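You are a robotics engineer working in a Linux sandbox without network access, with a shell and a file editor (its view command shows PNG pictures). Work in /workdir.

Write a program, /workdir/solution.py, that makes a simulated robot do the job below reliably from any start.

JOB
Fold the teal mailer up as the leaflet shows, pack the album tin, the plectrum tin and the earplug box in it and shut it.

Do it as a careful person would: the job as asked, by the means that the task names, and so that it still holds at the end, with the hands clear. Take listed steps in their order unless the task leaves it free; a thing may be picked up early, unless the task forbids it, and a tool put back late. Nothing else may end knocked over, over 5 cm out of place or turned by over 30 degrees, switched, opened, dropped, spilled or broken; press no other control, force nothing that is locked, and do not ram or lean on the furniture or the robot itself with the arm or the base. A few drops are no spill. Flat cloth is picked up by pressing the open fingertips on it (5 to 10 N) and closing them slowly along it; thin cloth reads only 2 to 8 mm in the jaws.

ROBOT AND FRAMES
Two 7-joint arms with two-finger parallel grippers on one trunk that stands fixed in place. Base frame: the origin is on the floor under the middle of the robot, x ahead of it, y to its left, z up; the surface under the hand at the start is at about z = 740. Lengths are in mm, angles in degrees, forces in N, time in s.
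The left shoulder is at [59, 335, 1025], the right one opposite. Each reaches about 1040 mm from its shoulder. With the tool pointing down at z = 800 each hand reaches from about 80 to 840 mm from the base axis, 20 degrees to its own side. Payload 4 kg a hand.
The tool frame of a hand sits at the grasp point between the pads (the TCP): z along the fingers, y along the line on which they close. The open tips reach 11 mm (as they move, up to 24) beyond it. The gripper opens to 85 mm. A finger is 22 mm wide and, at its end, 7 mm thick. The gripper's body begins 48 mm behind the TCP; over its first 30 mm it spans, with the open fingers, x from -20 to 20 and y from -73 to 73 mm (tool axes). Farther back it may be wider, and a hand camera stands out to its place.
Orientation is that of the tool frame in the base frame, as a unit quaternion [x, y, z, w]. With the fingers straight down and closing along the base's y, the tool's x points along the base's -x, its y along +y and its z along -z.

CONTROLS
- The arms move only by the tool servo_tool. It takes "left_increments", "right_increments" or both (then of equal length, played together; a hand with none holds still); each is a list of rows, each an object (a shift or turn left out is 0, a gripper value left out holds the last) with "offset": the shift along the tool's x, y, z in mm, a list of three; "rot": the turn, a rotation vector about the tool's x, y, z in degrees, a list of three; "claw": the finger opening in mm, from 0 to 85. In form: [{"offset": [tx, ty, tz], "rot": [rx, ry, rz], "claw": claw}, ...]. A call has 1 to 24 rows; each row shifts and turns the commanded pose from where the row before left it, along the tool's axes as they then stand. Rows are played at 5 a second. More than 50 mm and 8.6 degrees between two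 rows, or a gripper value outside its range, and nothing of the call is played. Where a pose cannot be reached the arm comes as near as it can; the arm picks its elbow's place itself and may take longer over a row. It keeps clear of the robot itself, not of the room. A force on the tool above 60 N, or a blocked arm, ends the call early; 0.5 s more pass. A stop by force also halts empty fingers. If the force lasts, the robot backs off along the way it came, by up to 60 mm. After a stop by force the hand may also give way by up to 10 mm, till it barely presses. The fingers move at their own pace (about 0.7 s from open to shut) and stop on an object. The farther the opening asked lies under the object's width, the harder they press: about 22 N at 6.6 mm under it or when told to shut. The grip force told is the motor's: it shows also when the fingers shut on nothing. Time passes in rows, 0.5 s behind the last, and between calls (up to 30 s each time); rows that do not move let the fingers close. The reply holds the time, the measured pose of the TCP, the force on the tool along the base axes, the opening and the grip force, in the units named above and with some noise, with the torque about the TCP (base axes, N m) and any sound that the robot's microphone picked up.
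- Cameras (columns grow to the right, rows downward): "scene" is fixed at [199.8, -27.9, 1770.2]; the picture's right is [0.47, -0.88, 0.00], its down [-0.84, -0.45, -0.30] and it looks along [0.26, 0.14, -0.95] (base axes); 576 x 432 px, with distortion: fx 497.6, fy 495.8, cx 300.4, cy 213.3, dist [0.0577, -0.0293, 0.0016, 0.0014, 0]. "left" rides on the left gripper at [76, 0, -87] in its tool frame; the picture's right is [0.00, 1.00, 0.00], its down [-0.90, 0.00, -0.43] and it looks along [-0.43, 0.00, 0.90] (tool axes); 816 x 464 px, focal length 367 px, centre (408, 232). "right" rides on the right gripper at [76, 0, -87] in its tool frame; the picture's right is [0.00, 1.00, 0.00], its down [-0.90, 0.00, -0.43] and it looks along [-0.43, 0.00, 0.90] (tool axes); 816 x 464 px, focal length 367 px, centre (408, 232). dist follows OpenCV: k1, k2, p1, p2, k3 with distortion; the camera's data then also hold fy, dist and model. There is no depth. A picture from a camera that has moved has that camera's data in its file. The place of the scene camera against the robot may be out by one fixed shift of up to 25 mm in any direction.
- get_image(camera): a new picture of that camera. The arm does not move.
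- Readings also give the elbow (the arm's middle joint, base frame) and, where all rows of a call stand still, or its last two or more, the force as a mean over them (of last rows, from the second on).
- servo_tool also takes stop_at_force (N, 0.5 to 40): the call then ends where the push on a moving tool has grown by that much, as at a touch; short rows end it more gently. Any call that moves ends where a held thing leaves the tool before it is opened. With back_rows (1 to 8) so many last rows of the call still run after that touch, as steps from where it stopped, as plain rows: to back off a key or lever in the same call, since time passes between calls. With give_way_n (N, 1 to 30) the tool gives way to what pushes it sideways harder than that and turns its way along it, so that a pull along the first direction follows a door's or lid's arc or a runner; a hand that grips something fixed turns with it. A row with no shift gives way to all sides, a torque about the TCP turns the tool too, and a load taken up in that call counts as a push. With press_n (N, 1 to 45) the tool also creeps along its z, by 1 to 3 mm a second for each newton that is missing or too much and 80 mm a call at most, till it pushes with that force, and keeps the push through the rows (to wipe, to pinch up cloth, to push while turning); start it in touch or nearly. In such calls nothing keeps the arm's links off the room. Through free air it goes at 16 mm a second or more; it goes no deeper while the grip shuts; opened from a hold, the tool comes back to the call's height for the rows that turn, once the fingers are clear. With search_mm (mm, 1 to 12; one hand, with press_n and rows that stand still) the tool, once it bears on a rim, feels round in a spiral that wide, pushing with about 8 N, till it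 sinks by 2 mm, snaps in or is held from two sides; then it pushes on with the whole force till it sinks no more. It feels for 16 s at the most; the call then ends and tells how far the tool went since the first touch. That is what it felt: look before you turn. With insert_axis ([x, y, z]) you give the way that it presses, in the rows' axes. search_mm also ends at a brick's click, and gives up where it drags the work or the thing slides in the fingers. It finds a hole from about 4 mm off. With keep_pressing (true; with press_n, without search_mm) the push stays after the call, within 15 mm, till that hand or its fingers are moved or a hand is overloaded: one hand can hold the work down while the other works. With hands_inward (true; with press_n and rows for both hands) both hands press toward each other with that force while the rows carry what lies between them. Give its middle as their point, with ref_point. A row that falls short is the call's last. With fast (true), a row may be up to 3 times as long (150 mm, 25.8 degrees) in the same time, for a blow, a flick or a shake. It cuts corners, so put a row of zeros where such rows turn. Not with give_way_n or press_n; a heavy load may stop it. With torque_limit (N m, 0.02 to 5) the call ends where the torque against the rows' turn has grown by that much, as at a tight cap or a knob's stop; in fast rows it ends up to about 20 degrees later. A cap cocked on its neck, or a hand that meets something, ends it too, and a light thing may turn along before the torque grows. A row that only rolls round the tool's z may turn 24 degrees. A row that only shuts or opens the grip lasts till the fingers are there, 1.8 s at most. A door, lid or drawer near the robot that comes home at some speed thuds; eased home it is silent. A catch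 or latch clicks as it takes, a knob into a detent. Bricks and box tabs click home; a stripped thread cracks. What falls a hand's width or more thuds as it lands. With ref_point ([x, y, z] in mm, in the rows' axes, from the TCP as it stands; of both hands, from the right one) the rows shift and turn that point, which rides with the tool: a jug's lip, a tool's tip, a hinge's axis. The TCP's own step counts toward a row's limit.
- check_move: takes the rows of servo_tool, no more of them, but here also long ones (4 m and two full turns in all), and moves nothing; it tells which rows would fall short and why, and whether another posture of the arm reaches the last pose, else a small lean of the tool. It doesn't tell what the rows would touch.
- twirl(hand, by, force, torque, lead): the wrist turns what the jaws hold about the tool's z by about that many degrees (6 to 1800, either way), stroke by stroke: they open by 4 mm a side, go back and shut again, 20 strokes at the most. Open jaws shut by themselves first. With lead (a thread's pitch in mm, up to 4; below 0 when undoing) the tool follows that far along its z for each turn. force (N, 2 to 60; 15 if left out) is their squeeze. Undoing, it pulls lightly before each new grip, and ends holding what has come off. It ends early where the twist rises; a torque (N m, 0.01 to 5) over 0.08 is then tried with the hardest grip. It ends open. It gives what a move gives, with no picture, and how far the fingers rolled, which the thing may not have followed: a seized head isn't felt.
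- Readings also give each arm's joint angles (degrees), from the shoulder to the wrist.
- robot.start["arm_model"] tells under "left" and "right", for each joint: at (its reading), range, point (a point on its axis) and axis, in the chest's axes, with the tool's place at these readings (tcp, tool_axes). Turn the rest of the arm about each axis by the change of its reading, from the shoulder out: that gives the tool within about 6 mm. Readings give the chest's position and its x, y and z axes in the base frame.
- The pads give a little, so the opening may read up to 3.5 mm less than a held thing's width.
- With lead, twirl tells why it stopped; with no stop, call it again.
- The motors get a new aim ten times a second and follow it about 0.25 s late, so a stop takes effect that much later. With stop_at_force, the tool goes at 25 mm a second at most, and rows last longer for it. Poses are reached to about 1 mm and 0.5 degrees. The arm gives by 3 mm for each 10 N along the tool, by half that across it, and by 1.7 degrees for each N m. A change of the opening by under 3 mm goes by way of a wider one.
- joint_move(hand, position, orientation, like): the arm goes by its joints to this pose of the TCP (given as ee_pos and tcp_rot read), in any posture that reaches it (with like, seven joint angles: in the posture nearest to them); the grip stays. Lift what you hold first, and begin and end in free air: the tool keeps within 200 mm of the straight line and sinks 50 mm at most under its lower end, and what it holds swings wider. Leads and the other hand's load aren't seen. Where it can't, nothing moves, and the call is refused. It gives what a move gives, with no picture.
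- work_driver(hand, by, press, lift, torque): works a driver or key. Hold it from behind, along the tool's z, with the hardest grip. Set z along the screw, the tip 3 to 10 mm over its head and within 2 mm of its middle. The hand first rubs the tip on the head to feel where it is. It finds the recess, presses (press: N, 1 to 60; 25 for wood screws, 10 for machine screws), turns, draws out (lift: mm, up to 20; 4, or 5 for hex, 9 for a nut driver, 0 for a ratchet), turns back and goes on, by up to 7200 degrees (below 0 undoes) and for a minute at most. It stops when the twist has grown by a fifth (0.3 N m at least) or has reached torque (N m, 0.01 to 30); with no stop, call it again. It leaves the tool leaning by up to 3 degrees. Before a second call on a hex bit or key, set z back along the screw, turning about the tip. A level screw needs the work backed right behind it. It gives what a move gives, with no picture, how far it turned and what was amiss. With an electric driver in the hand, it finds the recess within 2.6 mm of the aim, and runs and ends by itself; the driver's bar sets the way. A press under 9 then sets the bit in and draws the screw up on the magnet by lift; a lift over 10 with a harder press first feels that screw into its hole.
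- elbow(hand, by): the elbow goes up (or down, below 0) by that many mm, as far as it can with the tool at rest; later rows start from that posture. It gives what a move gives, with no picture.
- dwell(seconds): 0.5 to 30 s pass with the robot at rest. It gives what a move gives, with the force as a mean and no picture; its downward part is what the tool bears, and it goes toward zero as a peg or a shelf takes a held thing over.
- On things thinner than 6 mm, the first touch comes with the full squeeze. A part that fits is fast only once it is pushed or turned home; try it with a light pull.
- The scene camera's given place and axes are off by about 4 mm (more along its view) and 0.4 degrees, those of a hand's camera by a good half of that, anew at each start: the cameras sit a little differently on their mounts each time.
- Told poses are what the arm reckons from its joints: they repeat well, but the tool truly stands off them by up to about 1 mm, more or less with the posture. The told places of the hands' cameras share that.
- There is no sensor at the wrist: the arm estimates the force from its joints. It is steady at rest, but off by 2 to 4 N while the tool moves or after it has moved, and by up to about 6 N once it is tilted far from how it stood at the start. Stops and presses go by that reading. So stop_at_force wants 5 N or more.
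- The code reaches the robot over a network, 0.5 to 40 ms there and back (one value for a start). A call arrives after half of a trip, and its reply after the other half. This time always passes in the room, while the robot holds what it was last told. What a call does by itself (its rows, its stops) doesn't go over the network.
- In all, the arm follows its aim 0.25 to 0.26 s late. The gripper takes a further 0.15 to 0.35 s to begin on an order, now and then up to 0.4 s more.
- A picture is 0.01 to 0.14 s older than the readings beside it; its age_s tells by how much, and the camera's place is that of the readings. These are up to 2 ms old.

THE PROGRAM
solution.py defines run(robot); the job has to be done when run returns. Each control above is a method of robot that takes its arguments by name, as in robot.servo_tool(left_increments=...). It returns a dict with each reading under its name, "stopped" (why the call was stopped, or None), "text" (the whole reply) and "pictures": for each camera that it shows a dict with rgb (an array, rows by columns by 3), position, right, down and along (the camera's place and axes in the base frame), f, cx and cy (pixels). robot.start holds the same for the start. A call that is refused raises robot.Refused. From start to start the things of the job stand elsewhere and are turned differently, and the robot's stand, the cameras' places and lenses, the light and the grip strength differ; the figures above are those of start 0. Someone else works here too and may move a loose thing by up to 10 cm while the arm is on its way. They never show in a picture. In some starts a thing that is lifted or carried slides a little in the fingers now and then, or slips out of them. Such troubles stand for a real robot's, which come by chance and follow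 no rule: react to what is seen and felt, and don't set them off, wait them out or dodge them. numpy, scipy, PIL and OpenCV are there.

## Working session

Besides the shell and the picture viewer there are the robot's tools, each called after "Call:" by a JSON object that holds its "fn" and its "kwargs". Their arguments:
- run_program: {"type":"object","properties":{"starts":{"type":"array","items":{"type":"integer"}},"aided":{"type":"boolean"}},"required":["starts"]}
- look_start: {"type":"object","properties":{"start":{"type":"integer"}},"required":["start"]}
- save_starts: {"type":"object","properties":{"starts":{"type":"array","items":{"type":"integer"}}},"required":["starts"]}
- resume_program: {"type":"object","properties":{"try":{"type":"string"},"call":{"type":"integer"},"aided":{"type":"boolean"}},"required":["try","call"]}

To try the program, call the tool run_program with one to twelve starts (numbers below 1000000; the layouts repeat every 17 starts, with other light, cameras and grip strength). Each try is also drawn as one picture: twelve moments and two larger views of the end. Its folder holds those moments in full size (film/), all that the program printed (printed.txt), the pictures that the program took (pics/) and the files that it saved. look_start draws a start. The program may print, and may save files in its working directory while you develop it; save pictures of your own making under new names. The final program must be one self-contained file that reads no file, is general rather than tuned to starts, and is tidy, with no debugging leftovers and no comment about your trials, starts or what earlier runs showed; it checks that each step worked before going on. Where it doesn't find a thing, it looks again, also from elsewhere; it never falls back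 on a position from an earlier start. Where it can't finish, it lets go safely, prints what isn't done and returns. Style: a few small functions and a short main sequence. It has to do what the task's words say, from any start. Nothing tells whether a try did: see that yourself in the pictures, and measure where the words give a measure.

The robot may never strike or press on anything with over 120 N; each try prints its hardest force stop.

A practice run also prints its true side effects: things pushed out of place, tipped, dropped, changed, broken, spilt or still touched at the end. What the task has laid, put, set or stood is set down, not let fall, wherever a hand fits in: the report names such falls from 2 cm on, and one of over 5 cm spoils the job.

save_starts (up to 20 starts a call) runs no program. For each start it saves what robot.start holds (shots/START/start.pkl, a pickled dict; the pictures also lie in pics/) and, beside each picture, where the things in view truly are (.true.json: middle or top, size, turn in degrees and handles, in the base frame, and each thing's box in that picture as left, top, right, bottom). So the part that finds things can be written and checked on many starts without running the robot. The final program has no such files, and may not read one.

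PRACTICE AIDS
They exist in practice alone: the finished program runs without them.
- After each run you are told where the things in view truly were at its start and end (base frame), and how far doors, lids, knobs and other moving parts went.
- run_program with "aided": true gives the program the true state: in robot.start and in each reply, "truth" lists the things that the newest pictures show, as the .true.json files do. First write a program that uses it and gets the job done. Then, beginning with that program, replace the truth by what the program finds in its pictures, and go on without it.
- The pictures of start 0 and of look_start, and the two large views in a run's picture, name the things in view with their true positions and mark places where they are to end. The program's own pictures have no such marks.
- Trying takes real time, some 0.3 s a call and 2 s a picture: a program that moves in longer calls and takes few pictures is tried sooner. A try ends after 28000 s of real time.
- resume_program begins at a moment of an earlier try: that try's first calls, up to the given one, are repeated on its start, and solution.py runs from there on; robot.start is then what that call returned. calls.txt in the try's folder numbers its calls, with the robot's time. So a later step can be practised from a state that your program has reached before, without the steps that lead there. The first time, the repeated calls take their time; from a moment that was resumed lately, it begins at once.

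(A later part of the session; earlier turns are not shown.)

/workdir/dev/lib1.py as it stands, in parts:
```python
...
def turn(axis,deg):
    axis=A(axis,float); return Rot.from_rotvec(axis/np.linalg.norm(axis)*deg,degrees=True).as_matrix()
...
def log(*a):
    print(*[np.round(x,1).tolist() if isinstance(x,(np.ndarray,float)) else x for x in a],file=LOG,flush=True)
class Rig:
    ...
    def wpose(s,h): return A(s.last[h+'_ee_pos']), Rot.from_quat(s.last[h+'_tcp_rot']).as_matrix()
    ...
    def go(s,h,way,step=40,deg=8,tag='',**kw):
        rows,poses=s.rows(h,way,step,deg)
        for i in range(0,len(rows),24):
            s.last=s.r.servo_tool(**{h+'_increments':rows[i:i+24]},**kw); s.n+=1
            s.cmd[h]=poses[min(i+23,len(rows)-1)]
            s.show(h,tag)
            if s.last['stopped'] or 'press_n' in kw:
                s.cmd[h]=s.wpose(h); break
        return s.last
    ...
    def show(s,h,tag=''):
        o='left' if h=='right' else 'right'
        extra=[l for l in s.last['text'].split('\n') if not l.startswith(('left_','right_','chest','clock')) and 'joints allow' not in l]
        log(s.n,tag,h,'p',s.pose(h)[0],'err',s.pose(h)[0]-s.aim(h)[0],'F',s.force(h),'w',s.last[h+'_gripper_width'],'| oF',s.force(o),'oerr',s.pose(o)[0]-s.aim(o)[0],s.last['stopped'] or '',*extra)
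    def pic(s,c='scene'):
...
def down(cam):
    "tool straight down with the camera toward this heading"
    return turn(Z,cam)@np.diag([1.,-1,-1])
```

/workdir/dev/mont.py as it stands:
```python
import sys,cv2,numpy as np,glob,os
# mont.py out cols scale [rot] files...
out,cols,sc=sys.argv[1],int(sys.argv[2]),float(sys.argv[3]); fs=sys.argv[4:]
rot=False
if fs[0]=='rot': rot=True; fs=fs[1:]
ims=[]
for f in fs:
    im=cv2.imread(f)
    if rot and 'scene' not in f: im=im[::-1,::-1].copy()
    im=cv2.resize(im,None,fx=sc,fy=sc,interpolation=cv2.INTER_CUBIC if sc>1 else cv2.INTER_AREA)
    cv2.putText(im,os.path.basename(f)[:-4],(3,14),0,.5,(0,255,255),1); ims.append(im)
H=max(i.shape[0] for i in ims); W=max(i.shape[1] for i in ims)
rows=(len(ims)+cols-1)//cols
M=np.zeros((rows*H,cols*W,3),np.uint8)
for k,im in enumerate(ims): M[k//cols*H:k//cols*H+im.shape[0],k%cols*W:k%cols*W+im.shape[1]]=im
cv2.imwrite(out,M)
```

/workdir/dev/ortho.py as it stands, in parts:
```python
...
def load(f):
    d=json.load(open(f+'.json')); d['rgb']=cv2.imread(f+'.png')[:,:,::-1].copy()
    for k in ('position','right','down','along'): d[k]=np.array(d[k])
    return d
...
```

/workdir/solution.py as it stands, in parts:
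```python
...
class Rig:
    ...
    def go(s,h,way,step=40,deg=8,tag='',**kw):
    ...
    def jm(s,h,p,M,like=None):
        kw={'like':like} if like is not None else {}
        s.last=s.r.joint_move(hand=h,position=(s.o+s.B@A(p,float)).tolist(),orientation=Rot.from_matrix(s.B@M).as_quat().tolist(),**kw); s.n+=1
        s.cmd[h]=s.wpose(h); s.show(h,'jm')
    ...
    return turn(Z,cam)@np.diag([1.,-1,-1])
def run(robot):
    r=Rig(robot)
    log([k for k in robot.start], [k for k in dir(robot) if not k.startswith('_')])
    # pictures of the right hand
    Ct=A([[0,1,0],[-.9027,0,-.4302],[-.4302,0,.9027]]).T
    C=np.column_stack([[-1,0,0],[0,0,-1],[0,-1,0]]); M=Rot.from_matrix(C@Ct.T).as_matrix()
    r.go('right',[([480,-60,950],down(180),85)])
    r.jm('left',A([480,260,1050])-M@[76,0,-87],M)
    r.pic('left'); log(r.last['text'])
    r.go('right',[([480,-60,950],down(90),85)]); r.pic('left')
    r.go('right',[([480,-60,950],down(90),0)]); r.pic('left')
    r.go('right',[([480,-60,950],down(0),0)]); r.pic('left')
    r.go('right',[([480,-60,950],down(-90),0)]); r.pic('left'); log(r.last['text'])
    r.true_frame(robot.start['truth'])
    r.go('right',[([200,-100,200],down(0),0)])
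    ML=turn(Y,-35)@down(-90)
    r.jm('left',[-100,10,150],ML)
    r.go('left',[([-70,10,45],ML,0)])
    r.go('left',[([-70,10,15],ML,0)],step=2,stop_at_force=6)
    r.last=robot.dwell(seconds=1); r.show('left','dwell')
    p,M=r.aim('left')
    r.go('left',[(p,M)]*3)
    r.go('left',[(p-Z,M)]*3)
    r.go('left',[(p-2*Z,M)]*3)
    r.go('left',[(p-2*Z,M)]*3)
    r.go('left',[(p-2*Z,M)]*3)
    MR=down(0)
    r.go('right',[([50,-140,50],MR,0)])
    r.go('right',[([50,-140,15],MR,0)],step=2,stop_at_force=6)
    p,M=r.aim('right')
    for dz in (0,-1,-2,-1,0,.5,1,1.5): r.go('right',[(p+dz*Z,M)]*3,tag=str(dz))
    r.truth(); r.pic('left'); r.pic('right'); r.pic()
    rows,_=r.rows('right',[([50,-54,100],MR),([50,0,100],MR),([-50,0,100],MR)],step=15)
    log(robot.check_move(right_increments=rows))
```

Call:
{"fn": "run_program", "kwargs": {"starts": [13], "aided": true}}

```text
start 13: the program crashed; ended at 1 s after 2 calls; force stops 0; side effects: none; picture: runs/003_start13/film.png
truly, at the start (base frame, mm): teal mailer middle [473.0, 48.0, 741.0], turned -88.0 degrees; album tin middle [436.0, 395.0, 748.0], turned 75.0 degrees; teal mailer inside top [477.0, 49.0, 743.0], turned -88.0 degrees; plectrum tin middle [600.0, 241.0, 748.0], turned -81.0 degrees; earplug box middle [405.0, -233.0, 748.0], turned -56.0 degrees; teal mailer right wall top middle [478.0, -109.0, 741.0], turned to 0.0 degrees (shut 90.0, open 0.0); teal mailer right back ear middle [564.0, -53.0, 741.0], turned to 0.0 degrees (shut 90.0, open 0.0); teal mailer right inner wall middle [479.0, -148.0, 741.0], turned to 0.0 degrees (shut 90.0, open 0.0); teal mailer right outer wall middle [477.0, -70.0, 741.0], turned to -0.0 degrees (shut 90.0, open 0.0); teal mailer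 right lid wing middle [653.0, -45.0, 741.0], turned to 0.0 degrees (shut 90.0, open 0.0); teal mailer right front ear middle [388.0, -58.0, 741.0], turned to -0.0 degrees (shut 90.0, open 0.0); teal mailer back wall middle [563.0, 51.0, 741.0], turned to -0.0 degrees (shut 90.0, open 0.0); teal mailer left inner wall middle [468.0, 244.0, 741.0], turned to 0.0 degrees (shut 90.0, open 0.0); teal mailer lid middle [651.0, 53.0, 741.0], turned to -0.0 degrees (shut 90.0, open 0.0); teal mailer front wall middle [384.0, 46.0, 741.0], turned to 0.0 degrees (shut 90.0, open 0.0); teal mailer left wall top middle [469.0, 206.0, 741.0], turned to 0.0 degrees (shut 90.0, open 0.0)
truly, at the end (base frame, mm): teal mailer middle [473.0, 48.0, 741.0], turned -88.0 degrees; album tin middle [436.0, 395.0, 748.0], turned 75.0 degrees; teal mailer inside top [477.0, 49.0, 743.0], turned -88.0 degrees; plectrum tin middle [600.0, 241.0, 748.0], turned -81.0 degrees; earplug box middle [405.0, -233.0, 748.0], turned -56.0 degrees; teal mailer right outer wall middle [477.0, -70.0, 741.0], turned to -0.0 degrees (shut 90.0, open 0.0); teal mailer right wall top middle [478.0, -109.0, 741.0], turned to 0.0 degrees (shut 90.0, open 0.0); teal mailer right back ear middle [564.0, -53.0, 741.0], turned to 0.0 degrees (shut 90.0, open 0.0); teal mailer right inner wall middle [479.0, -148.0, 741.0], turned to 0.0 degrees (shut 90.0, open 0.0); teal mailer right front ear middle [388.0, -58.0, 741.0], turned to -0.0 degrees (shut 90.0, open 0.0); teal mailer back wall middle [563.0, 51.0, 741.0], turned to -0.0 degrees (shut 90.0, open 0.0); teal mailer front wall middle [384.0, 46.0, 741.0], turned to 0.0 degrees (shut 90.0, open 0.0); teal mailer right lid wing middle [653.0, -45.0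, 741.0], turned to 0.0 degrees (shut 90.0, open 0.0); teal mailer lid middle [651.0, 53.0, 741.0], turned to -0.0 degrees (shut 90.0, open 0.0); teal mailer left outer wall middle [470.0, 167.0, 741.0], turned to -0.0 degrees (shut 90.0, open 0.0); teal mailer left back ear middle [559.0, 155.0, 741.0], turned to 0.0 degrees (shut 90.0, open 0.0)
truly, parts that move: teal mailer right wall top turns from 90 (shut) to 0 (open) degrees: 0 at the start, 0 to 0 on the way, 0 at the end; teal mailer right back ear turns from 90 (shut) to 0 (open) degrees: 0 at the start, 0 to 0 on the way, 0 at the end; teal mailer right inner wall turns from 90 (shut) to 0 (open) degrees: 0 at the start, 0 to 0 on the way, 0 at the end; teal mailer right outer wall turns from 90 (shut) to 0 (open) degrees: -0 at the start, -0 to -0 on the way, -0 at the end; teal mailer right lid wing turns from 90 (shut) to 0 (open) degrees: 0 at the start, 0 to 0 on the way, 0 at the end; teal mailer right front ear turns from 90 (shut) to 0 (open) degrees: -0 at the start, -0 to -0 on the way, -0 at the end; teal mailer back wall turns from 90 (shut) to 0 (open) degrees: -0 at the start, -0 to -0 on the way, -0 at the end; teal mailer left inner wall turns from 90 (shut) to 0 (open) degrees: 0 at the start, 0 to 0 on the way, 0 at the end
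Traceback (most recent call last):
  File "solution.py", line 79, in run
    r.jm('left',A([480,260,1050])-M@[76,0,-87],M)
    ~~~~^^^^^^^^^^^^^^^^^^^^^^^^^^^^^^^^^^^^^^^^^
  File "solution.py", line 48, in jm
    s.last=s.r.joint_move(hand=h,position=(s.o+s.B@A(p,float)).tolist(),orientation=Rot.from_matrix(s.B@M).as_quat().tolist(),**kw); s.n+=1
           ~~~~~~~~~~~~~~^^^^^^^^^^^^^^^^^^^^^^^^^^^^^^^^^^^^^^^^^^^^^^^^^^^^^^^^^^^^^^^^^^^^^^^^^^^^^^^^^^^^^^^^^^^^^^^^^^^^^^^^^^
Refused: it found no way there; nothing moved
```

```bash
cd /workdir; cat > dev/kin.py <<'EOF'
import numpy as np, pickle
from scipy.spatial.transform import Rotation as Rot
A=np.array
AM=pickle.load(open('/workdir/shots/13/start.pkl','rb'))['arm_model']
CH=A([0,0,1024.8])
def rod(a,t):
    K=A([[0,-a[2],a[1]],[a[2],0,-a[0]],[-a[1],a[0],0]]); return np.eye(3)+np.sin(t)*K+(1-np.cos(t))*K@K
class Arm:
    def __init__(s,h):
        m=AM[h]; s.at=A(m['at']); s.rng=A(m['range']); s.pt=A(m['point'])+CH; s.ax=A(m['axis']); s.ax/=np.linalg.norm(s.ax,axis=1)[:,None]
        s.tcp=A(m['tcp'])+CH; s.M=Rot.from_matrix(A(m['tool_axes']).T).as_matrix()
    def fk(s,q):
        R=np.eye(3); t=np.zeros(3); P=[];W=[]
        for i in range(7):
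            p=R@s.pt[i]+t; w=R@s.ax[i]; P.append(p); W.append(w)
            Q=rod(w,np.radians(q[i]-s.at[i])); R=Q@R; t=Q@(t-p)+p
        return R@s.tcp+t,R@s.M,A(P),A(W)
    def ik(s,p,M,q,it=40,null=0.0):
        q=A(q,float)
        for _ in range(it):
            p0,M0,P,W=s.fk(q); e=np.r_[(p-p0)/300,Rot.from_matrix(M@M0.T).as_rotvec()]
            if np.linalg.norm(e)<1e-4 and not null: break
            J=np.vstack([np.cross(W,p0-P).T/300,W.T]); e=e*min(1,.3/max(1e-9,np.linalg.norm(e)))
            for k in range(3):
                Ji=J.T@np.linalg.inv(J@J.T+1e-3*np.eye(6)); d=np.degrees(Ji@e)
                if null:
                    u=(q-s.rng.mean(1))/(s.rng[:,1]-s.rng[:,0])*2; d=d-(np.eye(7)-Ji@J)@(u**5)*null*(_<it-6)
                bad=((q+d<s.rng[:,0])&(q<=s.rng[:,0]+1e-6))|((q+d>s.rng[:,1])&(q>=s.rng[:,1]-1e-6))
                if not bad.any(): break
                J[:,bad]=0
            q=np.clip(q+d,s.rng[:,0],s.rng[:,1])
        p0,M0,P,W=s.fk(q)
        return q,np.linalg.norm(p-p0),np.degrees(np.linalg.norm(Rot.from_matrix(M@M0.T).as_rotvec()))
ARM={h:Arm(h) for h in ('left','right')}
EOF
python3 - <<'EOF'
import sys,os; sys.path.insert(0,'/workdir/dev'); os.chdir('/tmp')
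from kin import *; from lib1 import turn,down,X,Y,Z
a=ARM['right']
print(np.round(a.fk(np.zeros(7))[2]),np.round(a.fk(np.zeros(7))[3],2),a.fk(np.zeros(7))[:2])
# max lean by heading of the wrist from the tip
for p in ([350,0,780],[450,0,780],[550,0,780],[650,0,780],[450,-200,780],[450,150,780]):
    out=[]
    for hd in range(0,360,45):
        q=a.ik(A(p),down(45),a.at,null=5)[0]; best=-1
        for lean in range(0,91,10):
            M=turn([-np.sin(np.radians(hd)),np.cos(np.radians(hd)),0],lean)@down(45)
            q,e,er=a.ik(A(p),M,q,null=5)
            if e>1 or er>.5: break
            best=lean
        out.append((hd,best))
    print(p,out)
EOF
```

```text
[[  60. -330.  896.]
 [  60. -335. 1025.]
 [  60. -342. 1235.]
 [  60. -335. 1446.]
 [  60. -329. 1654.]
 [  60. -329. 1760.]
 [  60. -329. 1927.]] [[ 0.  0.  1.]
 [ 0.  1.  0.]
 [ 0. -0. -1.]
 [ 0.  1. -0.]
 [ 0. -0. -1.]
 [-0.  1.  0.]
 [ 0.  0. -1.]] (array([  60.11233481, -328.65966618, 2069.46403989]), array([[-9.99999999e-01,  2.60029603e-05, -3.30728139e-05],
       [-2.60026174e-05, -1.00000000e+00, -1.03703418e-05],
       [-3.30730836e-05, -1.03694818e-05,  9.99999999e-01]]))
[350, 0, 780] [(0, 70), (45, 50), (90, 60), (135, 90), (180, 90), (225, 40), (270, 90), (315, 90)]
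[450, 0, 780] [(0, 50), (45, 40), (90, 60), (135, 90), (180, 90), (225, 90), (270, 90), (315, 90)]
[550, 0, 780] [(0, 30), (45, 20), (90, 40), (135, 90), (180, 90), (225, 90), (270, 90), (315, 70)]
[650, 0, 780] [(0, 10), (45, 10), (90, 20), (135, 90), (180, 90), (225, 90), (270, 90), (315, 30)]
[450, -200, 780] [(0, 60), (45, 60), (90, 90), (135, 90), (180, 30), (225, 40), (270, 90), (315, 90)]
[450, 150, 780] [(0, 30), (45, 20), (90, 20), (135, 70), (180, 90), (225, 90), (270, 90), (315, 90)]
```

```bash
cd /workdir; python3 - <<'EOF'
s=open('solution.py').read()
s=s.replace("""    r.jm('left',A([480,260,1050])-M@[76,0,-87],M)""","""    M=turn(X,-90)@down(-90)
    r.go('left',[([480,300,1000],down(-90)),([480,160,1000],M)])""")
s=s.replace("r.go('right',[([480,-60,950]","r.go('right',[([480,-60,900]")
s=s.replace("r.jm('left',[-100,10,150],ML)","r.go('left',[([-100,10,150],ML)])").replace("ML=turn(Y,-35)@down(-90)","ML=turn(Y,-35)@down(90)")
s=s.replace("r.go('right',[([200,-100,200],down(0),0)])","r.go('right',[([200,-100,200],down(0),0)])")
open('solution.py','w').write(s)
EOF
```

```text
(no output)
```

Call:
{"fn": "run_program", "kwargs": {"starts": [13], "aided": true}}

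```text
start 13: the program ran to its end; ended at 43 s after 35 calls; force stops 0; side effects: none; picture: runs/004_start13/film.png
truly, at the start (base frame, mm): teal mailer middle [473.0, 48.0, 741.0], turned -88.0 degrees; album tin middle [436.0, 395.0, 748.0], turned 75.0 degrees; teal mailer inside top [477.0, 49.0, 743.0], turned -88.0 degrees; plectrum tin middle [600.0, 241.0, 748.0], turned -81.0 degrees; earplug box middle [405.0, -233.0, 748.0], turned -56.0 degrees; teal mailer right wall top middle [478.0, -109.0, 741.0], turned to 0.0 degrees (shut 90.0, open 0.0); teal mailer right back ear middle [564.0, -53.0, 741.0], turned to 0.0 degrees (shut 90.0, open 0.0); teal mailer right inner wall middle [479.0, -148.0, 741.0], turned to 0.0 degrees (shut 90.0, open 0.0); teal mailer right outer wall middle [477.0, -70.0, 741.0], turned to -0.0 degrees (shut 90.0, open 0.0); teal mailer right lid wing middle [653.0, -45.0, 741.0], turned to 0.0 degrees (shut 90.0, open 0.0); teal mailer right front ear middle [388.0, -58.0, 741.0], turned to -0.0 degrees (shut 90.0, open 0.0); teal mailer back wall middle [563.0, 51.0, 741.0], turned to -0.0 degrees (shut 90.0, open 0.0); teal mailer left inner wall middle [468.0, 244.0, 741.0], turned to 0.0 degrees (shut 90.0, open 0.0); teal mailer lid middle [651.0, 53.0, 741.0], turned to -0.0 degrees (shut 90.0, open 0.0); teal mailer front wall middle [384.0, 46.0, 741.0], turned to 0.0 degrees (shut 90.0, open 0.0); teal mailer left wall top middle [469.0, 206.0, 741.0], turned to 0.0 degrees (shut 90.0, open 0.0)
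truly, at the end (base frame, mm): teal mailer middle [473.0, 48.0, 741.0], turned -88.0 degrees; album tin middle [436.0, 395.0, 748.0], turned 75.0 degrees; teal mailer inside top [477.0, 49.0, 743.0], turned -88.0 degrees; plectrum tin middle [600.0, 241.0, 748.0], turned -81.0 degrees; earplug box middle [405.0, -233.0, 748.0], turned -56.0 degrees; teal mailer front wall middle [384.0, 46.0, 741.0], turned to 0.0 degrees (shut 90.0, open 0.0); teal mailer right front ear middle [388.0, -58.0, 741.0], turned to -0.0 degrees (shut 90.0, open 0.0); teal mailer right outer wall middle [477.0, -70.0, 741.0], turned to -0.0 degrees (shut 90.0, open 0.0); teal mailer right wall top middle [478.0, -109.0, 741.0], turned to 0.0 degrees (shut 90.0, open 0.0); teal mailer right inner wall middle [479.0, -148.0, 741.0], turned to 0.0 degrees (shut 90.0, open 0.0); teal mailer left inner wall middle [468.0, 244.0, 741.0], turned to 0.0 degrees (shut 90.0, open 0.0); teal mailer left outer wall middle [470.0, 167.0, 741.0], turned to -0.0 degrees (shut 90.0, open 0.0); teal mailer right back ear middle [564.0, -53.0, 741.0], turned to 0.0 degrees (shut 90.0, open 0.0); teal mailer back wall middle [563.0, 51.0, 741.0], turned to -0.0 degrees (shut 90.0, open 0.0); teal mailer left back ear middle [559.0, 155.0, 741.0], turned to 0.0 degrees (shut 90.0, open 0.0); teal mailer left lid wing middle [648.0, 152.0, 741.0], turned to 0.0 degrees (shut 90.0, open 0.0)
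truly, parts that move: teal mailer right wall top turns from 90 (shut) to 0 (open) degrees: 0 at the start, 0 to 0 on the way, 0 at the end; teal mailer right back ear turns from 90 (shut) to 0 (open) degrees: 0 at the start, 0 to 0 on the way, 0 at the end; teal mailer right inner wall turns from 90 (shut) to 0 (open) degrees: 0 at the start, 0 to 0 on the way, 0 at the end; teal mailer right outer wall turns from 90 (shut) to 0 (open) degrees: -0 at the start, -0 to -0 on the way, -0 at the end; teal mailer right lid wing turns from 90 (shut) to 0 (open) degrees: 0 at the start, 0 to 0 on the way, 0 at the end; teal mailer right front ear turns from 90 (shut) to 0 (open) degrees: -0 at the start, -0 to -0 on the way, -0 at the end; teal mailer back wall turns from 90 (shut) to 0 (open) degrees: -0 at the start, -0 to -0 on the way, -0 at the end; teal mailer left inner wall turns from 90 (shut) to 0 (open) degrees: 0 at the start, 0 to 0 on the way, 0 at the end
```

```bash
cd /workdir; D=$(ls -d runs/* | tail -1); ls $D $D/pics; cat $D/log.txt | cut -c1-900
```

```text
runs/004_start13:
calls.txt
film
film.png
log.txt
pics
printed.txt
solution.py

runs/004_start13/pics:
000_left.json
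000_left.png
000_right.json
000_right.png
000_scene.json
000_scene.png
003_left.json
003_left.png
006_left.json
006_left.png
008_left.json
008_left.png
010_left.json
010_left.png
013_left.json
013_left.png
038_left.json
038_left.png
039_right.json
039_right.png
040_scene.json
040_scene.png
['stopped', 'text', 'clock', 'left_ee_pos', 'left_tcp_rot', 'left_wrist_force', 'left_ft_torque', 'left_gripper_width', 'left_grip_force', 'left_joint angles', 'left_elbow', 'right_ee_pos', 'right_tcp_rot', 'right_wrist_force', 'right_ft_torque', 'right_gripper_width', 'right_grip_force', 'right_joint angles', 'right_elbow', 'chest position', 'chest axes', 'truth', 'pictures', 'arm_model'] ['Refused', 'start']
1  right p [480.5, -61.3, 899.8] err [0.5, -1.3, -0.2] F [-2.7, 1.5, 0.5] w 85.1 | oF [0.5, 0.3, -0.4] oerr [0.0, -0.1, -0.1] 
2  left p [500.9, 336.8, 1002.4] err [20.9, 176.8, 2.4] F [-1.0, 0.8, -0.4] w 85.1 | oF [-2.2, 1.5, 0.3] oerr [0.5, -1.0, 0.3]  left hand out of reach, approached as far as the arm can: row 9 (row 9: joint 6, 7 at its end (1 is at the shoulder); short by 10.0 mm and 7.0 degrees)
   T ([473.0, 48.0, 741.0], -88.0, 0) row=-0 rwt=0 rbe=0 riw=0 rfe=-0 bw=-0 fw=0 rlw=0 l=-0 low=-0 liw=0
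clock: 3.8
left_ee_pos: [500.9, 336.8, 1002.4]
left_tcp_rot: [-0.492, 0.871, -0.001, 0.002]
left_wrist_force: [-1.0, 0.8, -0.4]
left_ft_torque: [0.0, -0.13, 0.0]
left_gripper_width: 85.1
left_grip_force: 0.2
left_joint angles: [40.2, 68.9, 120.5, 91.5, -65.3, 117.5, -175.6]
left_elbow: [371.0, 87.0, 1171.1]
left hand out of reach, approached as far as the arm can: row 9 (row 9: joint 6, 7 at its end (1 is at the shoulder); short by 10.0 mm and 7.0 degrees)
right_ee_pos: [480.5, -61.0, 900.3]
right_tcp_rot: [0.001, 1.0, 0.001, 0.0]
right_wrist_force: [-2.2, 1.5, 0.3]
right_ft_torque: [-0.03, -0.43, -0.02]
right_gripper_width: 85.1
right_grip_force: 0.1
right_joint angles: [15.7, 36.7, -27.6, 87.7, 18.5, 60.2, 132.1]
right_elbow: [301.0, -269.1, 1363.9]
left joints allow a turn about the tool's z of: [360.0, 0.0]
chest position: [-0.0, -0.0, 1024.8]
chest axes: [[1.0, 0.0, 0.0], [0.0, 1.0, 0.0], [0.0, 0.0, 1.0]]
4  right p [480.1, -60.4, 899.5] err [0.1, -0.4, -0.5] F [-2.0, 0.8, 2.2] w 85.1 | oF [-0.9, 1.1, -0.6] oerr [20.9, 176.8, 2.3] 
   T ([473.0, 48.0, 741.0], -88.0, 0) row=-0 rwt=0 rbe=0 riw=0 rfe=-0 bw=-0 fw=0 rlw=0 l=-0 low=-0 lbe=0
6  right p [480.3, -60.6, 899.5] err [0.3, -0.6, -0.5] F [-2.6, 0.6, 2.0] w 0.0 | oF [-0.9, 1.1, -0.7] oerr [20.9, 176.8, 2.3] 
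   T ([473.0, 48.0, 741.0], -88.0, 0) row=-0 rwt=0 rbe=0 riw=0 rfe=-0 bw=-0 fw=0 rlw=0 l=-0 low=-0 liw=0
8  right p [480.6, -60.1, 900.1] err [0.6, -0.1, 0.1] F [0.0, 0.1, 0.9] w 0.0 | oF [-1.9, 1.2, -0.7] oerr [21.0, 176.8, 2.3] 
   T ([473.0, 48.0, 741.0], -88.0, 0) row=-0 rwt=0 rbe=0 riw=0 rfe=-0 bw=-0 fw=0 rlw=0 l=-0 low=-0 lbe=0
10  right p [480.3, -60.5, 900.2] err [0.3, -0.5, 0.2] F [-2.5, -0.2, 0.3] w 0.0 | oF [-1.6, 1.2, -0.7] oerr [21.0, 176.8, 2.3] 
   T ([473.0, 48.0, 741.0], -88.0, 0) row=-0 rwt=0 rbe=0 riw=0 rfe=-0 bw=-0 fw=0 rlw=0 l=-0 low=-0 liw=0
clock: 14.4
left_ee_pos: [501.0, 336.8, 1002.3]
left_tcp_rot: [-0.49, 0.872, -0.001, 0.002]
left_wrist_force: [-1.6, 1.2, -0.7]
left_ft_torque: [0.01, -0.28, -0.03]
left_gripper_width: 85.1
left_grip_force: 0.1
left_joint angles: [40.2, 68.8, 120.4, 91.5, -65.3, 117.5, -175.5]
left_elbow: [371.1, 87.0, 1172.1]
right_ee_pos: [480.3, -60.5, 900.2]
right_tcp_rot: [0.708, -0.707, 0.002, -0.001]
right_wrist_force: [-2.5, -0.2, 0.3]
right_ft_torque: [0.24, -0.5, 0.03]
right_gripper_width: 0.0
right_grip_force: 23.5
right_joint angles: [58.3, 38.1, 42.6, 89.6, -27.8, 63.2, -99.0]
right_elbow: [204.0, -109.9, 1353.0]
right joints allow a turn about the tool's z of: [100.0, -350.0]
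chest position: [-0.0, -0.0, 1024.8]
chest axes: [[1.0, 0.0, 0.0], [0.0, 1.0, 0.0], [0.0, 0.0, 1.0]]
frame [473.2, 48.4, 740.0] -88.4
12  right p [200.4, -99.9, 199.9] err [0.4, 0.1, -0.1] F [-0.9, -1.2, 0.7] w 0.0 | oF [-0.2, -1.2, -0.5] oerr [-176.5, 25.7, 2.1] 
13  left p [-289.8, 35.8, 261.1] err [-189.8, 25.8, 111.1] F [-0.0, -1.2, -0.1] w 85.1 | oF [-1.1, -1.8, 1.6] oerr [0.2, 0.5, -0.2]  left hand out of reach, approached as far as the arm can: row 1 (row 1: joint 6, 7 at its end (1 is at the shoulder); short by 7.0 mm and 7.0 degrees)
14  left p [-280.7, 51.7, 204.1] err [-210.7, 41.7, 159.1] F [0.8, -2.0, -0.7] w 0.0 | oF [-0.6, -2.2, 2.3] oerr [0.2, 0.5, -0.2]  left hand out of reach, approached as far as the arm can: row 2 (row 2: joint 6, 7 at its end (1 is at the shoulder); short by 13.0 mm and 0.0 degrees)
15  left p [-278.7, 55.2, 193.7] err [-208.7, 45.2, 178.7] F [0.4, -1.2, -0.3] w 0.0 | oF [0.5, -2.3, 0.6] oerr [0.2, 0.5, -0.2]  left hand out of reach, approached as far as the arm can: row 7 (row 7: joint 6, 7 at its end (1 is at the shoulder); short by 4.0 mm and 0.0 degrees)
15 dwell left p [-278.7, 55.2, 193.8] err [-208.7, 45.2, 178.8] F [0.7, -1.2, -0.3] w 0.0 | oF [0.6, -2.1, 1.1] oerr [0.2, 0.5, -0.2] 
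16  left p [-278.7, 55.2, 193.8] err [-208.7, 45.2, 178.8] F [0.6, -1.2, -0.2] w 0.0 | oF [0.4, -2.4, 1.2] oerr [0.3, 0.5, -0.2] 
17  left p [-279.1, 56.2, 192.8] err [-209.1, 46.2, 178.8] F [0.6, -1.2, -0.8] w 0.0 | oF [0.6, -2.5, 1.4] oerr [0.2, 0.5, -0.2] 
18  left p [-279.1, 56.2, 191.6] err [-209.1, 46.2, 178.6] F [0.5, -1.1, -0.6] w 0.0 | oF [0.3, -2.5, 1.5] oerr [0.2, 0.5, -0.2] 
19  left p [-279.1, 56.2, 191.7] err [-209.1, 46.2, 178.7] F [0.6, -1.1, -0.5] w 0.0 | oF [0.1, -2.7, 1.7] oerr [0.2, 0.5, -0.2] 
20  left p [-279.1, 56.2, 191.7] err [-209.1, 46.2, 178.7] F [0.7, -1.3, -0.7] w 0.0 | oF [0.1, -2.5, 1.7] oerr [0.2, 0.5, -0.2] 
21  right p [49.8, -140.2, 49.7] err [-0.2, -0.2, -0.3] F [0.1, -1.9, 0.7] w 0.0 | oF [0.3, -1.4, -0.9] oerr [-209.1, 46.1, 178.7] 
22  right p [50.9, -139.5, 23.9] err [0.9, 0.5, 8.9] F [0.5, -1.5, 1.3] w 0.0 | oF [0.3, -1.3, -1.2] oerr [-209.1, 46.2, 178.7] stopped in row 16 (right hand): the force on the tool changed by as much as was asked; the commanded pose now lies on the row's line, as far along as the tool got stopped in row 16 (right hand): the force on the tool changed by as much as was asked; the commanded pose now lies on the row's line, as far along as the tool got
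23 0 right p [50.8, -139.6, 23.9] err [-0.1, -0.1, 0.0] F [0.3, -1.8, 0.9] w 0.0 | oF [0.3, -1.4, -1.0] oerr [-209.1, 46.2, 178.7] 
24 -1 right p [50.8, -139.6, 23.9] err [-0.1, -0.1, 1.0] F [1.0, -2.1, 3.2] w 0.0 | oF [-0.0, -1.4, -1.1] oerr [-209.1, 46.1, 178.7] 
25 -2 right p [50.8, -139.6, 23.9] err [-0.1, -0.1, 2.0] F [1.2, -2.3, 5.6] w 0.0 | oF [-0.0, -1.3, -1.2] oerr [-209.0, 46.1, 178.7] 
26 -1 right p [50.8, -139.6, 23.9] err [-0.1, -0.1, 1.0] F [0.7, -1.7, 3.5] w 0.0 | oF [-0.0, -1.3, -1.2] oerr [-209.1, 46.1, 178.7] 
27 0 right p [50.9, -139.6, 23.9] err [-0.0, -0.1, 0.0] F [0.3, -1.3, 0.7] w 0.0 | oF [0.2, -1.4, -1.3] oerr [-209.1, 46.2, 178.7] 
28 0.5 right p [50.8, -139.6, 23.9] err [-0.1, -0.1, -0.5] F [0.4, -1.3, 0.4] w 0.0 | oF [0.3, -1.2, -1.2] oerr [-209.1, 46.2, 178.7] 
29 1 right p [50.7, -139.6, 25.1] err [-0.2, -0.1, 0.2] F [-1.1, -1.8, -0.2] w 0.0 | oF [0.6, -1.3, -1.3] oerr [-209.1, 46.2, 178.7] 
30 1.5 right p [50.7, -139.6, 25.0] err [-0.2, -0.1, -0.4] F [-0.6, -1.4, 0.4] w 0.0 | oF [0.2, -1.2, -1.2] oerr [-209.1, 46.2, 178.7] 
   T ([473.0, 48.0, 741.0], -88.0, 0) fw=0 rfe=-0 row=-0 lfe=-0 rwt=0 riw=0 liw=0 low=-0 lwt=0 rbe=0 bw=-0
   T ([473.0, 48.0, 741.0], -88.0, 0) fw=0 rfe=-0 row=-0 lfe=-0 rwt=0 riw=0 liw=0 low=-0 lwt=0 rbe=0 bw=-0
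   T ([473.0, 48.0, 741.0], -88.0, 0) fw=0 rfe=-0 row=-0 lfe=-0 rwt=0 riw=0 liw=0 low=-0 lwt=0 rbe=0 bw=-0
   T ([473.0, 48.0, 741.0], -88.0, 0) fw=0 rfe=-0 row=-0 rwt=0 riw=0 liw=0 low=-0 rbe=0 bw=-0 lbe=0 llw=0
{'stopped': None, 'text': 'right hand would fall short: row 1, 2, 3, 4, 5, 6, 7, 8, 10, 11, 12, 13, 14, 15, 16, 17, 18, 19 (row 1: the arm would meet the other arm; short by 5.0 mm and 0.0 degrees; no clear posture reaches the last pose from here; it does with the tool turned by [0.0, 15.0, 0.0] degrees about the base axes)', 'right hand would fall short': 'row 1, 2, 3, 4, 5, 6, 7, 8, 10, 11, 12, 13, 14, 15, 16, 17, 18, 19 (row 1: the arm would meet the other arm; short by 5.0 mm and 0.0 degrees; no clear posture reaches the last pose from here; it does with the tool turned by [0.0, 15.0, 0.0] degrees about the base axes)', 'truth': [{'name': 'teal mailer', 'centre': [473.0, 48.0, 741.0], 'size': [166.0, 108.0, 3.0], 'yaw': -88.0, 'tilt': 0, 'foot_top_z': [740.0, 743.0]}, {'name': 'album tin', 'centre': [436.0, 395.0, 748.0], 'size': [82.0, 50.0, 16.0], 'yaw': 75.0, 'tilt': 0, 'foot_top_
```

```bash
cd /workdir; P=runs/004_start13/pics; python3 dev/mont.py /tmp/a.png 2 1 $P/040_scene.png $P/039_right.png
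```

```text
(no output)
```

View /tmp/a.png

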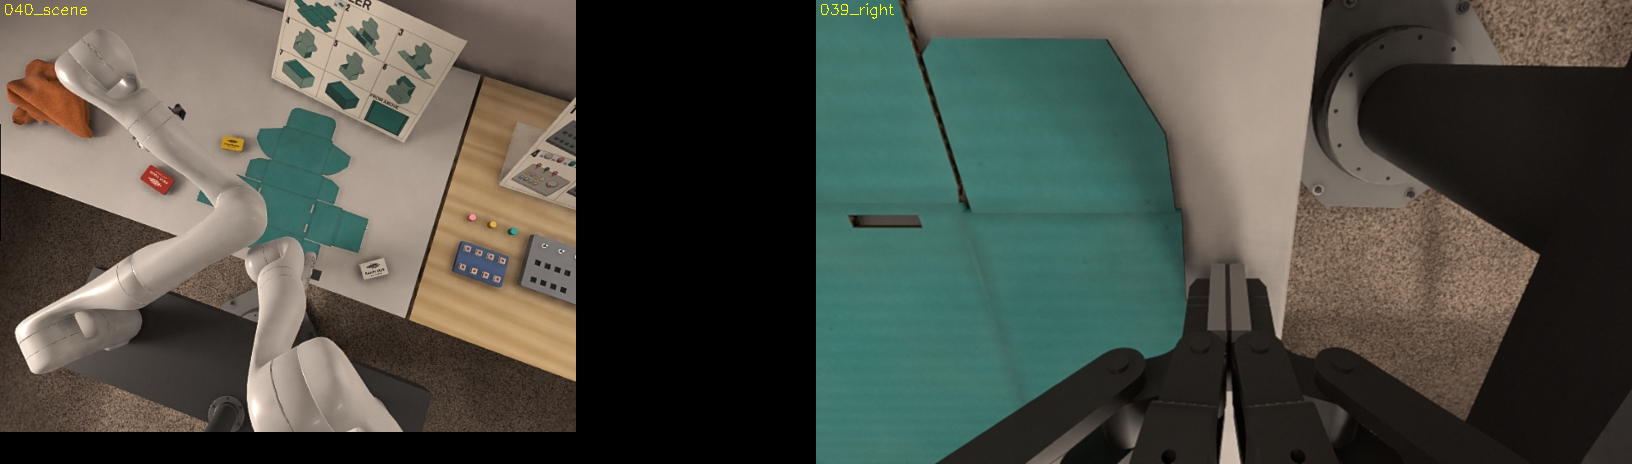

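```bash
cd /workdir; python3 - <<'EOF'
import sys,os; sys.path.insert(0,'/workdir/dev'); os.chdir('/tmp')
from kin import *; from lib1 import turn,down,X,Y,Z
for s in range(0,17,2):
    d=pickle.load(open(f'/workdir/shots/{s}/start.pkl','rb')); print(s,d['left_joint angles'],d['right_joint angles'])
for h,g in (('left',1),('right',-1)):
    print(np.round(ARM[h].ik(A([450,g*280,1000]),down(0),[-10,25,-30,80,15,78,-30])[0]))
print(np.round(ARM['left'].ik(A([480,160,1000]),turn(X,-90)@down(-90),[-10,25,-30,80,15,78,60])[0]))
EOF
python3 - <<'EOF'
s=open('/workdir/dev/lib1.py').read()
s=s.replace("s.last['stopped'] or '',*extra)","*[e[:150].replace('the force on the tool changed by as much as was asked; the commanded pose now lies on','TOUCH')[:110] for e in extra])")
s=s.replace("""            if s.last['stopped'] or 'press_n' in kw:
                s.cmd[h]=s.wpose(h); break""","""            if s.last['stopped'] or 'press_n' in kw or 'out of reach' in s.last['text']:
                s.cmd[h]=s.wpose(h); break""")
s+='''def home(r):
    for h,g in (('left',1),('right',-1)):
        r.jm(h,[450,g*280,1020],down(0),like=[-15,25,-30,85,13,75,-40])
'''
open('/workdir/dev/lib1.py','w').write(s)
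t=open('/workdir/solution.py').read(); t=t[t.index('def run(robot)'):]
t=t.replace("    log([k for k in robot.start], [k for k in dir(robot) if not k.startswith('_')])","    home(r)").replace("; log(r.last['text'])","").replace("log(robot.check_move(right_increments=rows))","log(robot.check_move(right_increments=rows)['text'])")
t=t.replace("down(180),85","down(0),85")
open('/workdir/solution.py','w').write(s+t)
EOF
```

```text
0 [-10.4, 25.1, -38.2, 82.5, 15.5, 77.8, 151.6] [-3.8, 32.5, -41.2, 78.8, 21.2, 76.5, 142.4]
2 [-28.5, 35.3, -50.7, 81.2, 27.4, 76.3, 156.5] [-9.6, 30.5, -46.8, 77.3, 22.0, 81.5, 143.6]
4 [-4.5, 32.5, -41.2, 80.6, 21.5, 74.9, 142.3] [-23.2, 33.3, -58.3, 90.6, 29.3, 72.6, 140.1]
6 [-1.5, 20.4, -21.4, 80.3, 7.3, 80.7, 160.2] [-13.8, 16.7, -48.1, 87.6, 12.6, 81.1, 144.9]
8 [-6.3, 26.8, -36.9, 79.1, 16.0, 79.3, 149.4] [-13.9, 32.8, -50.4, 85.2, 25.7, 74.1, 140.9]
10 [30.3, 30.1, 50.2, 89.1, -23.8, 72.2, -156.5] [-0.6, 31.8, -35.8, 79.2, 18.6, 74.9, 144.1]
12 [-23.2, 20.8, -47.0, 81.4, 15.1, 84.3, 156.6] [6.5, 23.0, -34.9, 82.0, 13.2, 79.1, 138.2]
14 [14.5, 34.5, 55.3, 78.1, -28.1, 81.6, -140.1] [47.3, 24.6, -1.7, 81.6, 0.8, 73.8, 130.9]
16 [-6.1, 22.0, -28.0, 84.4, 10.5, 76.2, 157.3] [-25.7, 32.2, -63.3, 85.5, 28.9, 80.0, 140.9]
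[-19.  18. -34.  98.  11.  68. -18.]
[-19.  18. -34.  98.  11.  68. -18.]
[-52.  69. -57. 106. -43.  57. 135.]
```

Call:
{"fn": "run_program", "kwargs": {"starts": [13], "aided": true}}

```text
start 13: the program ran to its end; ended at 66 s after 37 calls; force stops 0; side effects: order box is still touched; picture: runs/005_start13/film.png
truly, at the start (base frame, mm): teal mailer middle [473.0, 48.0, 741.0], turned -88.0 degrees; album tin middle [436.0, 395.0, 748.0], turned 75.0 degrees; teal mailer inside top [477.0, 49.0, 743.0], turned -88.0 degrees; plectrum tin middle [600.0, 241.0, 748.0], turned -81.0 degrees; earplug box middle [405.0, -233.0, 748.0], turned -56.0 degrees; teal mailer right wall top middle [478.0, -109.0, 741.0], turned to 0.0 degrees (shut 90.0, open 0.0); teal mailer right back ear middle [564.0, -53.0, 741.0], turned to 0.0 degrees (shut 90.0, open 0.0); teal mailer right inner wall middle [479.0, -148.0, 741.0], turned to 0.0 degrees (shut 90.0, open 0.0); teal mailer right outer wall middle [477.0, -70.0, 741.0], turned to -0.0 degrees (shut 90.0, open 0.0); teal mailer right lid wing middle [653.0, -45.0, 741.0], turned to 0.0 degrees (shut 90.0, open 0.0); teal mailer right front ear middle [388.0, -58.0, 741.0], turned to -0.0 degrees (shut 90.0, open 0.0); teal mailer back wall middle [563.0, 51.0, 741.0], turned to -0.0 degrees (shut 90.0, open 0.0); teal mailer left inner wall middle [468.0, 244.0, 741.0], turned to 0.0 degrees (shut 90.0, open 0.0); teal mailer lid middle [651.0, 53.0, 741.0], turned to -0.0 degrees (shut 90.0, open 0.0); teal mailer front wall middle [384.0, 46.0, 741.0], turned to 0.0 degrees (shut 90.0, open 0.0); teal mailer left wall top middle [469.0, 206.0, 741.0], turned to 0.0 degrees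 (shut 90.0, open 0.0)
truly, at the end (base frame, mm): teal mailer middle [473.0, 49.0, 741.0], turned -88.0 degrees; album tin middle [436.0, 395.0, 748.0], turned 75.0 degrees; teal mailer inside top [477.0, 49.0, 743.0], turned -88.0 degrees; plectrum tin middle [600.0, 241.0, 748.0], turned -81.0 degrees; earplug box middle [405.0, -233.0, 748.0], turned -56.0 degrees; teal mailer left outer wall middle [470.0, 167.0, 741.0], turned to 0.0 degrees (shut 90.0, open 0.0); teal mailer front wall middle [384.0, 46.0, 741.0], turned to 0.0 degrees (shut 90.0, open 0.0); teal mailer right front ear middle [388.0, -58.0, 742.0], turned to -0.0 degrees (shut 90.0, open 0.0); teal mailer left back ear middle [559.0, 155.0, 742.0], turned to 0.0 degrees (shut 90.0, open 0.0); teal mailer left wall top middle [469.0, 206.0, 742.0], turned to -0.0 degrees (shut 90.0, open 0.0); teal mailer left front ear middle [382.0, 150.0, 742.0], turned to 0.0 degrees (shut 90.0, open 0.0); teal mailer back wall middle [563.0, 51.0, 741.0], turned to 0.0 degrees (shut 90.0, open 0.0); teal mailer left inner wall middle [468.0, 245.0, 742.0], turned to -0.0 degrees (shut 90.0, open 0.0); teal mailer right outer wall middle [476.0, -70.0, 741.0], turned to -0.0 degrees (shut 90.0, open 0.0); teal mailer left lid wing middle [648.0, 152.0, 741.0], turned to 0.0 degrees (shut 90.0, open 0.0); teal mailer right wall top middle [478.0, -109.0, 741.0], turned to -0.0 degrees (shut 90.0, open 0.0)
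truly, parts that move: teal mailer right wall top turns from 90 (shut) to 0 (open) degrees: 0 at the start, 0 to 0 on the way, -0 at the end; teal mailer right back ear turns from 90 (shut) to 0 (open) degrees: 0 at the start, 0 to 0 on the way, -0 at the end; teal mailer right inner wall turns from 90 (shut) to 0 (open) degrees: 0 at the start, 0 to 0 on the way, 0 at the end; teal mailer right outer wall turns from 90 (shut) to 0 (open) degrees: -0 at the start, -0 to -0 on the way, -0 at the end; teal mailer right lid wing turns from 90 (shut) to 0 (open) degrees: 0 at the start, 0 to 0 on the way, 0 at the end; teal mailer right front ear turns from 90 (shut) to 0 (open) degrees: -0 at the start, -0 to -0 on the way, -0 at the end; teal mailer back wall turns from 90 (shut) to 0 (open) degrees: -0 at the start, -0 to -0 on the way, 0 at the end; teal mailer left inner wall turns from 90 (shut) to 0 (open) degrees: 0 at the start, 0 to 0 on the way, -0 at the end
```

```bash
cd /workdir; D=$(ls -d runs/* | tail -1); cat $D/log.txt | cut -c1-400; python3 dev/mont.py /tmp/a.png 2 1 $(ls $D/pics/*.png | tail -8)
```

```text
1 jm left p [450.2, 280.1, 1019.8] err [0.0, 0.0, 0.0] F [-0.2, 1.5, -0.2] w 85.1 | oF [-1.6, 0.2, 0.3] oerr [0.0, 0.0, 0.0]
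2 jm right p [450.2, -280.0, 1020.4] err [0.0, 0.0, 0.0] F [-1.4, 1.3, -1.5] w 85.1 | oF [-0.2, 0.3, -0.6] oerr [0.0, 0.1, -0.1]
3  right p [480.3, -61.1, 899.1] err [0.3, -1.1, -0.9] F [-1.9, 1.4, 1.4] w 85.1 | oF [-0.6, -0.5, -0.5] oerr [0.0, 0.0, -0.1]
4  left p [479.8, 159.3, 1000.2] err [-0.2, -0.7, 0.2] F [-0.5, 3.3, -0.5] w 85.1 | oF [-3.1, 0.6, 1.9] oerr [0.4, -1.1, -1.0]
   T ([473.0, 48.0, 741.0], -88.0, 0) row=-0 rwt=0 rbe=0 riw=0 rfe=-0 bw=-0 fw=0 rlw=0 l=-0 low=-0 lwt=0
6  right p [480.4, -60.9, 898.8] err [0.4, -0.9, -1.2] F [-2.0, 0.6, 1.1] w 85.1 | oF [-1.2, 2.6, -0.7] oerr [-0.2, -0.2, 0.1]
   T ([473.0, 48.0, 741.0], -88.0, 0) row=-0 rwt=0 rbe=0 riw=0 rfe=-0 bw=-0 fw=0 rlw=0 l=-0 low=-0 lwt=0
8  right p [480.4, -60.9, 898.9] err [0.4, -0.9, -1.1] F [-2.3, 0.4, 0.9] w 0.0 | oF [-1.1, 2.8, -0.8] oerr [-0.2, -0.2, 0.1]
   T ([473.0, 48.0, 741.0], -88.0, 0) row=-0 rwt=0 rbe=0 riw=0 rfe=-0 bw=-0 fw=0 rlw=0 l=-0 low=-0 lwt=0
10  right p [480.2, -60.0, 898.9] err [0.2, 0.0, -1.1] F [-0.9, -0.8, 1.4] w 0.0 | oF [-1.5, 2.3, -1.6] oerr [-0.2, -0.2, 0.1]
   T ([473.0, 48.0, 741.0], -88.0, 0) row=-0 rwt=0 rbe=0 riw=0 rfe=-0 bw=-0 fw=0 rlw=0 l=-0 low=-0 lwt=0
12  right p [480.0, -60.5, 898.8] err [0.0, -0.5, -1.2] F [-1.9, -0.8, 0.8] w 0.0 | oF [-1.8, 2.8, -1.7] oerr [-0.2, -0.2, 0.1]
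   T ([473.0, 48.0, 741.0], -88.0, 0) row=-0 rwt=0 rbe=0 riw=0 rfe=-0 bw=-0 fw=0 rlw=0 low=-0 l=-0 lwt=0
frame [473.2, 48.4, 740.0] -88.4
14  right p [200.4, -100.5, 199.3] err [0.4, -0.5, -0.7] F [-2.1, -1.3, -0.4] w 0.0 | oF [-2.8, -1.7, -1.5] oerr [0.3, -0.2, 0.0]
15  left p [-99.6, 8.8, 150.5] err [0.4, -1.2, 0.5] F [0.6, -0.3, -0.2] w 85.1 | oF [-1.3, -1.0, 0.8] oerr [-0.0, -0.2, -0.9]
16  left p [-68.7, 9.0, 45.3] err [1.3, -1.0, 0.3] F [0.6, -1.1, -0.9] w 0.0 | oF [-2.1, -1.6, 0.9] oerr [0.1, -0.2, -0.8]
17  left p [-68.5, 9.5, 25.3] err [1.5, -0.5, 10.3] F [-0.1, -1.0, 1.4] w 0.0 | oF [-1.5, -1.5, 1.7] oerr [0.1, -0.2, -0.9] stopped in row 14 (left hand): TOUCH the row's line, as far along as t
17 dwell left p [-68.5, 9.5, 25.3] err [0.0, 0.0, 0.0] F [-0.2, -1.1, 1.1] w 0.0 | oF [-1.8, -1.7, 1.7] oerr [0.1, -0.2, -0.9]
18  left p [-68.5, 9.5, 25.3] err [0.0, 0.0, 0.0] F [-0.2, -1.0, 1.1] w 0.0 | oF [-1.6, -1.8, 1.7] oerr [0.1, -0.2, -0.9]
19  left p [-68.5, 9.5, 25.1] err [0.0, 0.0, 0.8] F [0.1, -1.0, 2.2] w 0.0 | oF [-1.9, -2.1, 1.5] oerr [0.1, -0.3, -0.9]
20  left p [-68.5, 9.5, 24.9] err [0.0, 0.0, 1.6] F [-0.1, -1.4, 4.0] w 0.0 | oF [-1.7, -2.3, 1.9] oerr [0.1, -0.3, -0.9]
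21  left p [-68.5, 9.5, 24.9] err [0.0, 0.0, 1.6] F [-0.2, -1.4, 4.1] w 0.0 | oF [-1.5, -2.6, 1.9] oerr [0.1, -0.3, -0.9]
22  left p [-68.5, 9.5, 24.9] err [0.0, 0.0, 1.6] F [-0.1, -1.3, 4.1] w 0.0 | oF [-1.6, -2.6, 2.0] oerr [0.1, -0.3, -0.9]
23  right p [49.9, -140.8, 48.5] err [-0.1, -0.8, -1.5] F [-0.4, -2.4, 0.6] w 0.0 | oF [0.2, -1.4, 4.0] oerr [0.0, 0.0, 1.6]
24  right p [49.8, -140.1, 24.0] err [-0.2, -0.1, 9.0] F [0.3, -3.3, 2.3] w 0.0 | oF [0.1, -0.8, 0.9] oerr [0.0, 0.0, 2.0] stopped in row 16 (right hand): TOUCH the row's line, as far along as 
25 0 right p [49.6, -140.2, 24.0] err [-0.2, -0.1, 0.0] F [0.1, -2.9, 1.8] w 0.0 | oF [0.1, -1.0, 0.8] oerr [0.0, 0.0, 2.0]
26 -1 right p [49.6, -140.2, 24.0] err [-0.2, -0.1, 1.0] F [0.5, -3.2, 4.4] w 0.0 | oF [0.2, -0.8, 0.9] oerr [0.0, 0.0, 2.0]
27 -2 right p [49.6, -140.2, 24.0] err [-0.2, -0.1, 2.0] F [0.8, -3.6, 6.7] w 0.0 | oF [-0.0, -0.8, 0.9] oerr [0.0, 0.0, 2.0]
28 -1 right p [49.6, -140.2, 24.0] err [-0.2, -0.1, 1.0] F [0.6, -3.3, 4.8] w 0.0 | oF [0.1, -0.8, 1.0] oerr [0.0, 0.0, 2.0]
29 0 right p [49.6, -140.2, 24.0] err [-0.2, -0.1, 0.0] F [0.8, -2.9, 1.8] w 0.0 | oF [0.2, -0.8, 1.0] oerr [0.0, 0.0, 2.0]
30 0.5 right p [49.6, -140.2, 24.0] err [-0.2, -0.1, -0.5] F [0.7, -2.8, 1.8] w 0.0 | oF [0.3, -1.0, 0.9] oerr [0.0, 0.0, 2.0]
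31 1 right p [49.5, -140.2, 25.2] err [-0.3, -0.1, 0.2] F [0.8, -2.3, 1.5] w 0.0 | oF [0.1, -1.0, 0.9] oerr [0.0, 0.0, 2.0]
32 1.5 right p [49.5, -140.2, 25.1] err [-0.3, -0.1, -0.4] F [0.8, -2.4, 1.8] w 0.0 | oF [0.1, -1.0, 0.9] oerr [0.0, 0.0, 2.0]
   T ([473.0, 49.0, 741.0], -88.0, 0) low=0 fw=0 rfe=-0 lbe=0 lwt=-0 lfe=0 bw=0 liw=-0 row=-0 llw=0 rwt=-0
   T ([473.0, 49.0, 741.0], -88.0, 0) low=0 fw=0 rfe=-0 lbe=0 lwt=-0 lfe=0 bw=0 liw=-0 row=-0 llw=0 rwt=-0
   T ([473.0, 49.0, 741.0], -88.0, 0) low=0 fw=0 rfe=-0 lbe=0 lwt=-0 lfe=0 bw=0 liw=-0 row=-0 llw=0 rwt=-0
   T ([473.0, 49.0, 741.0], -88.0, 0) low=0 fw=0 rfe=-0 lbe=0 lwt=-0 lfe=0 bw=0 liw=-0 row=-0 llw=0 rwt=-0
every row is in reach
```

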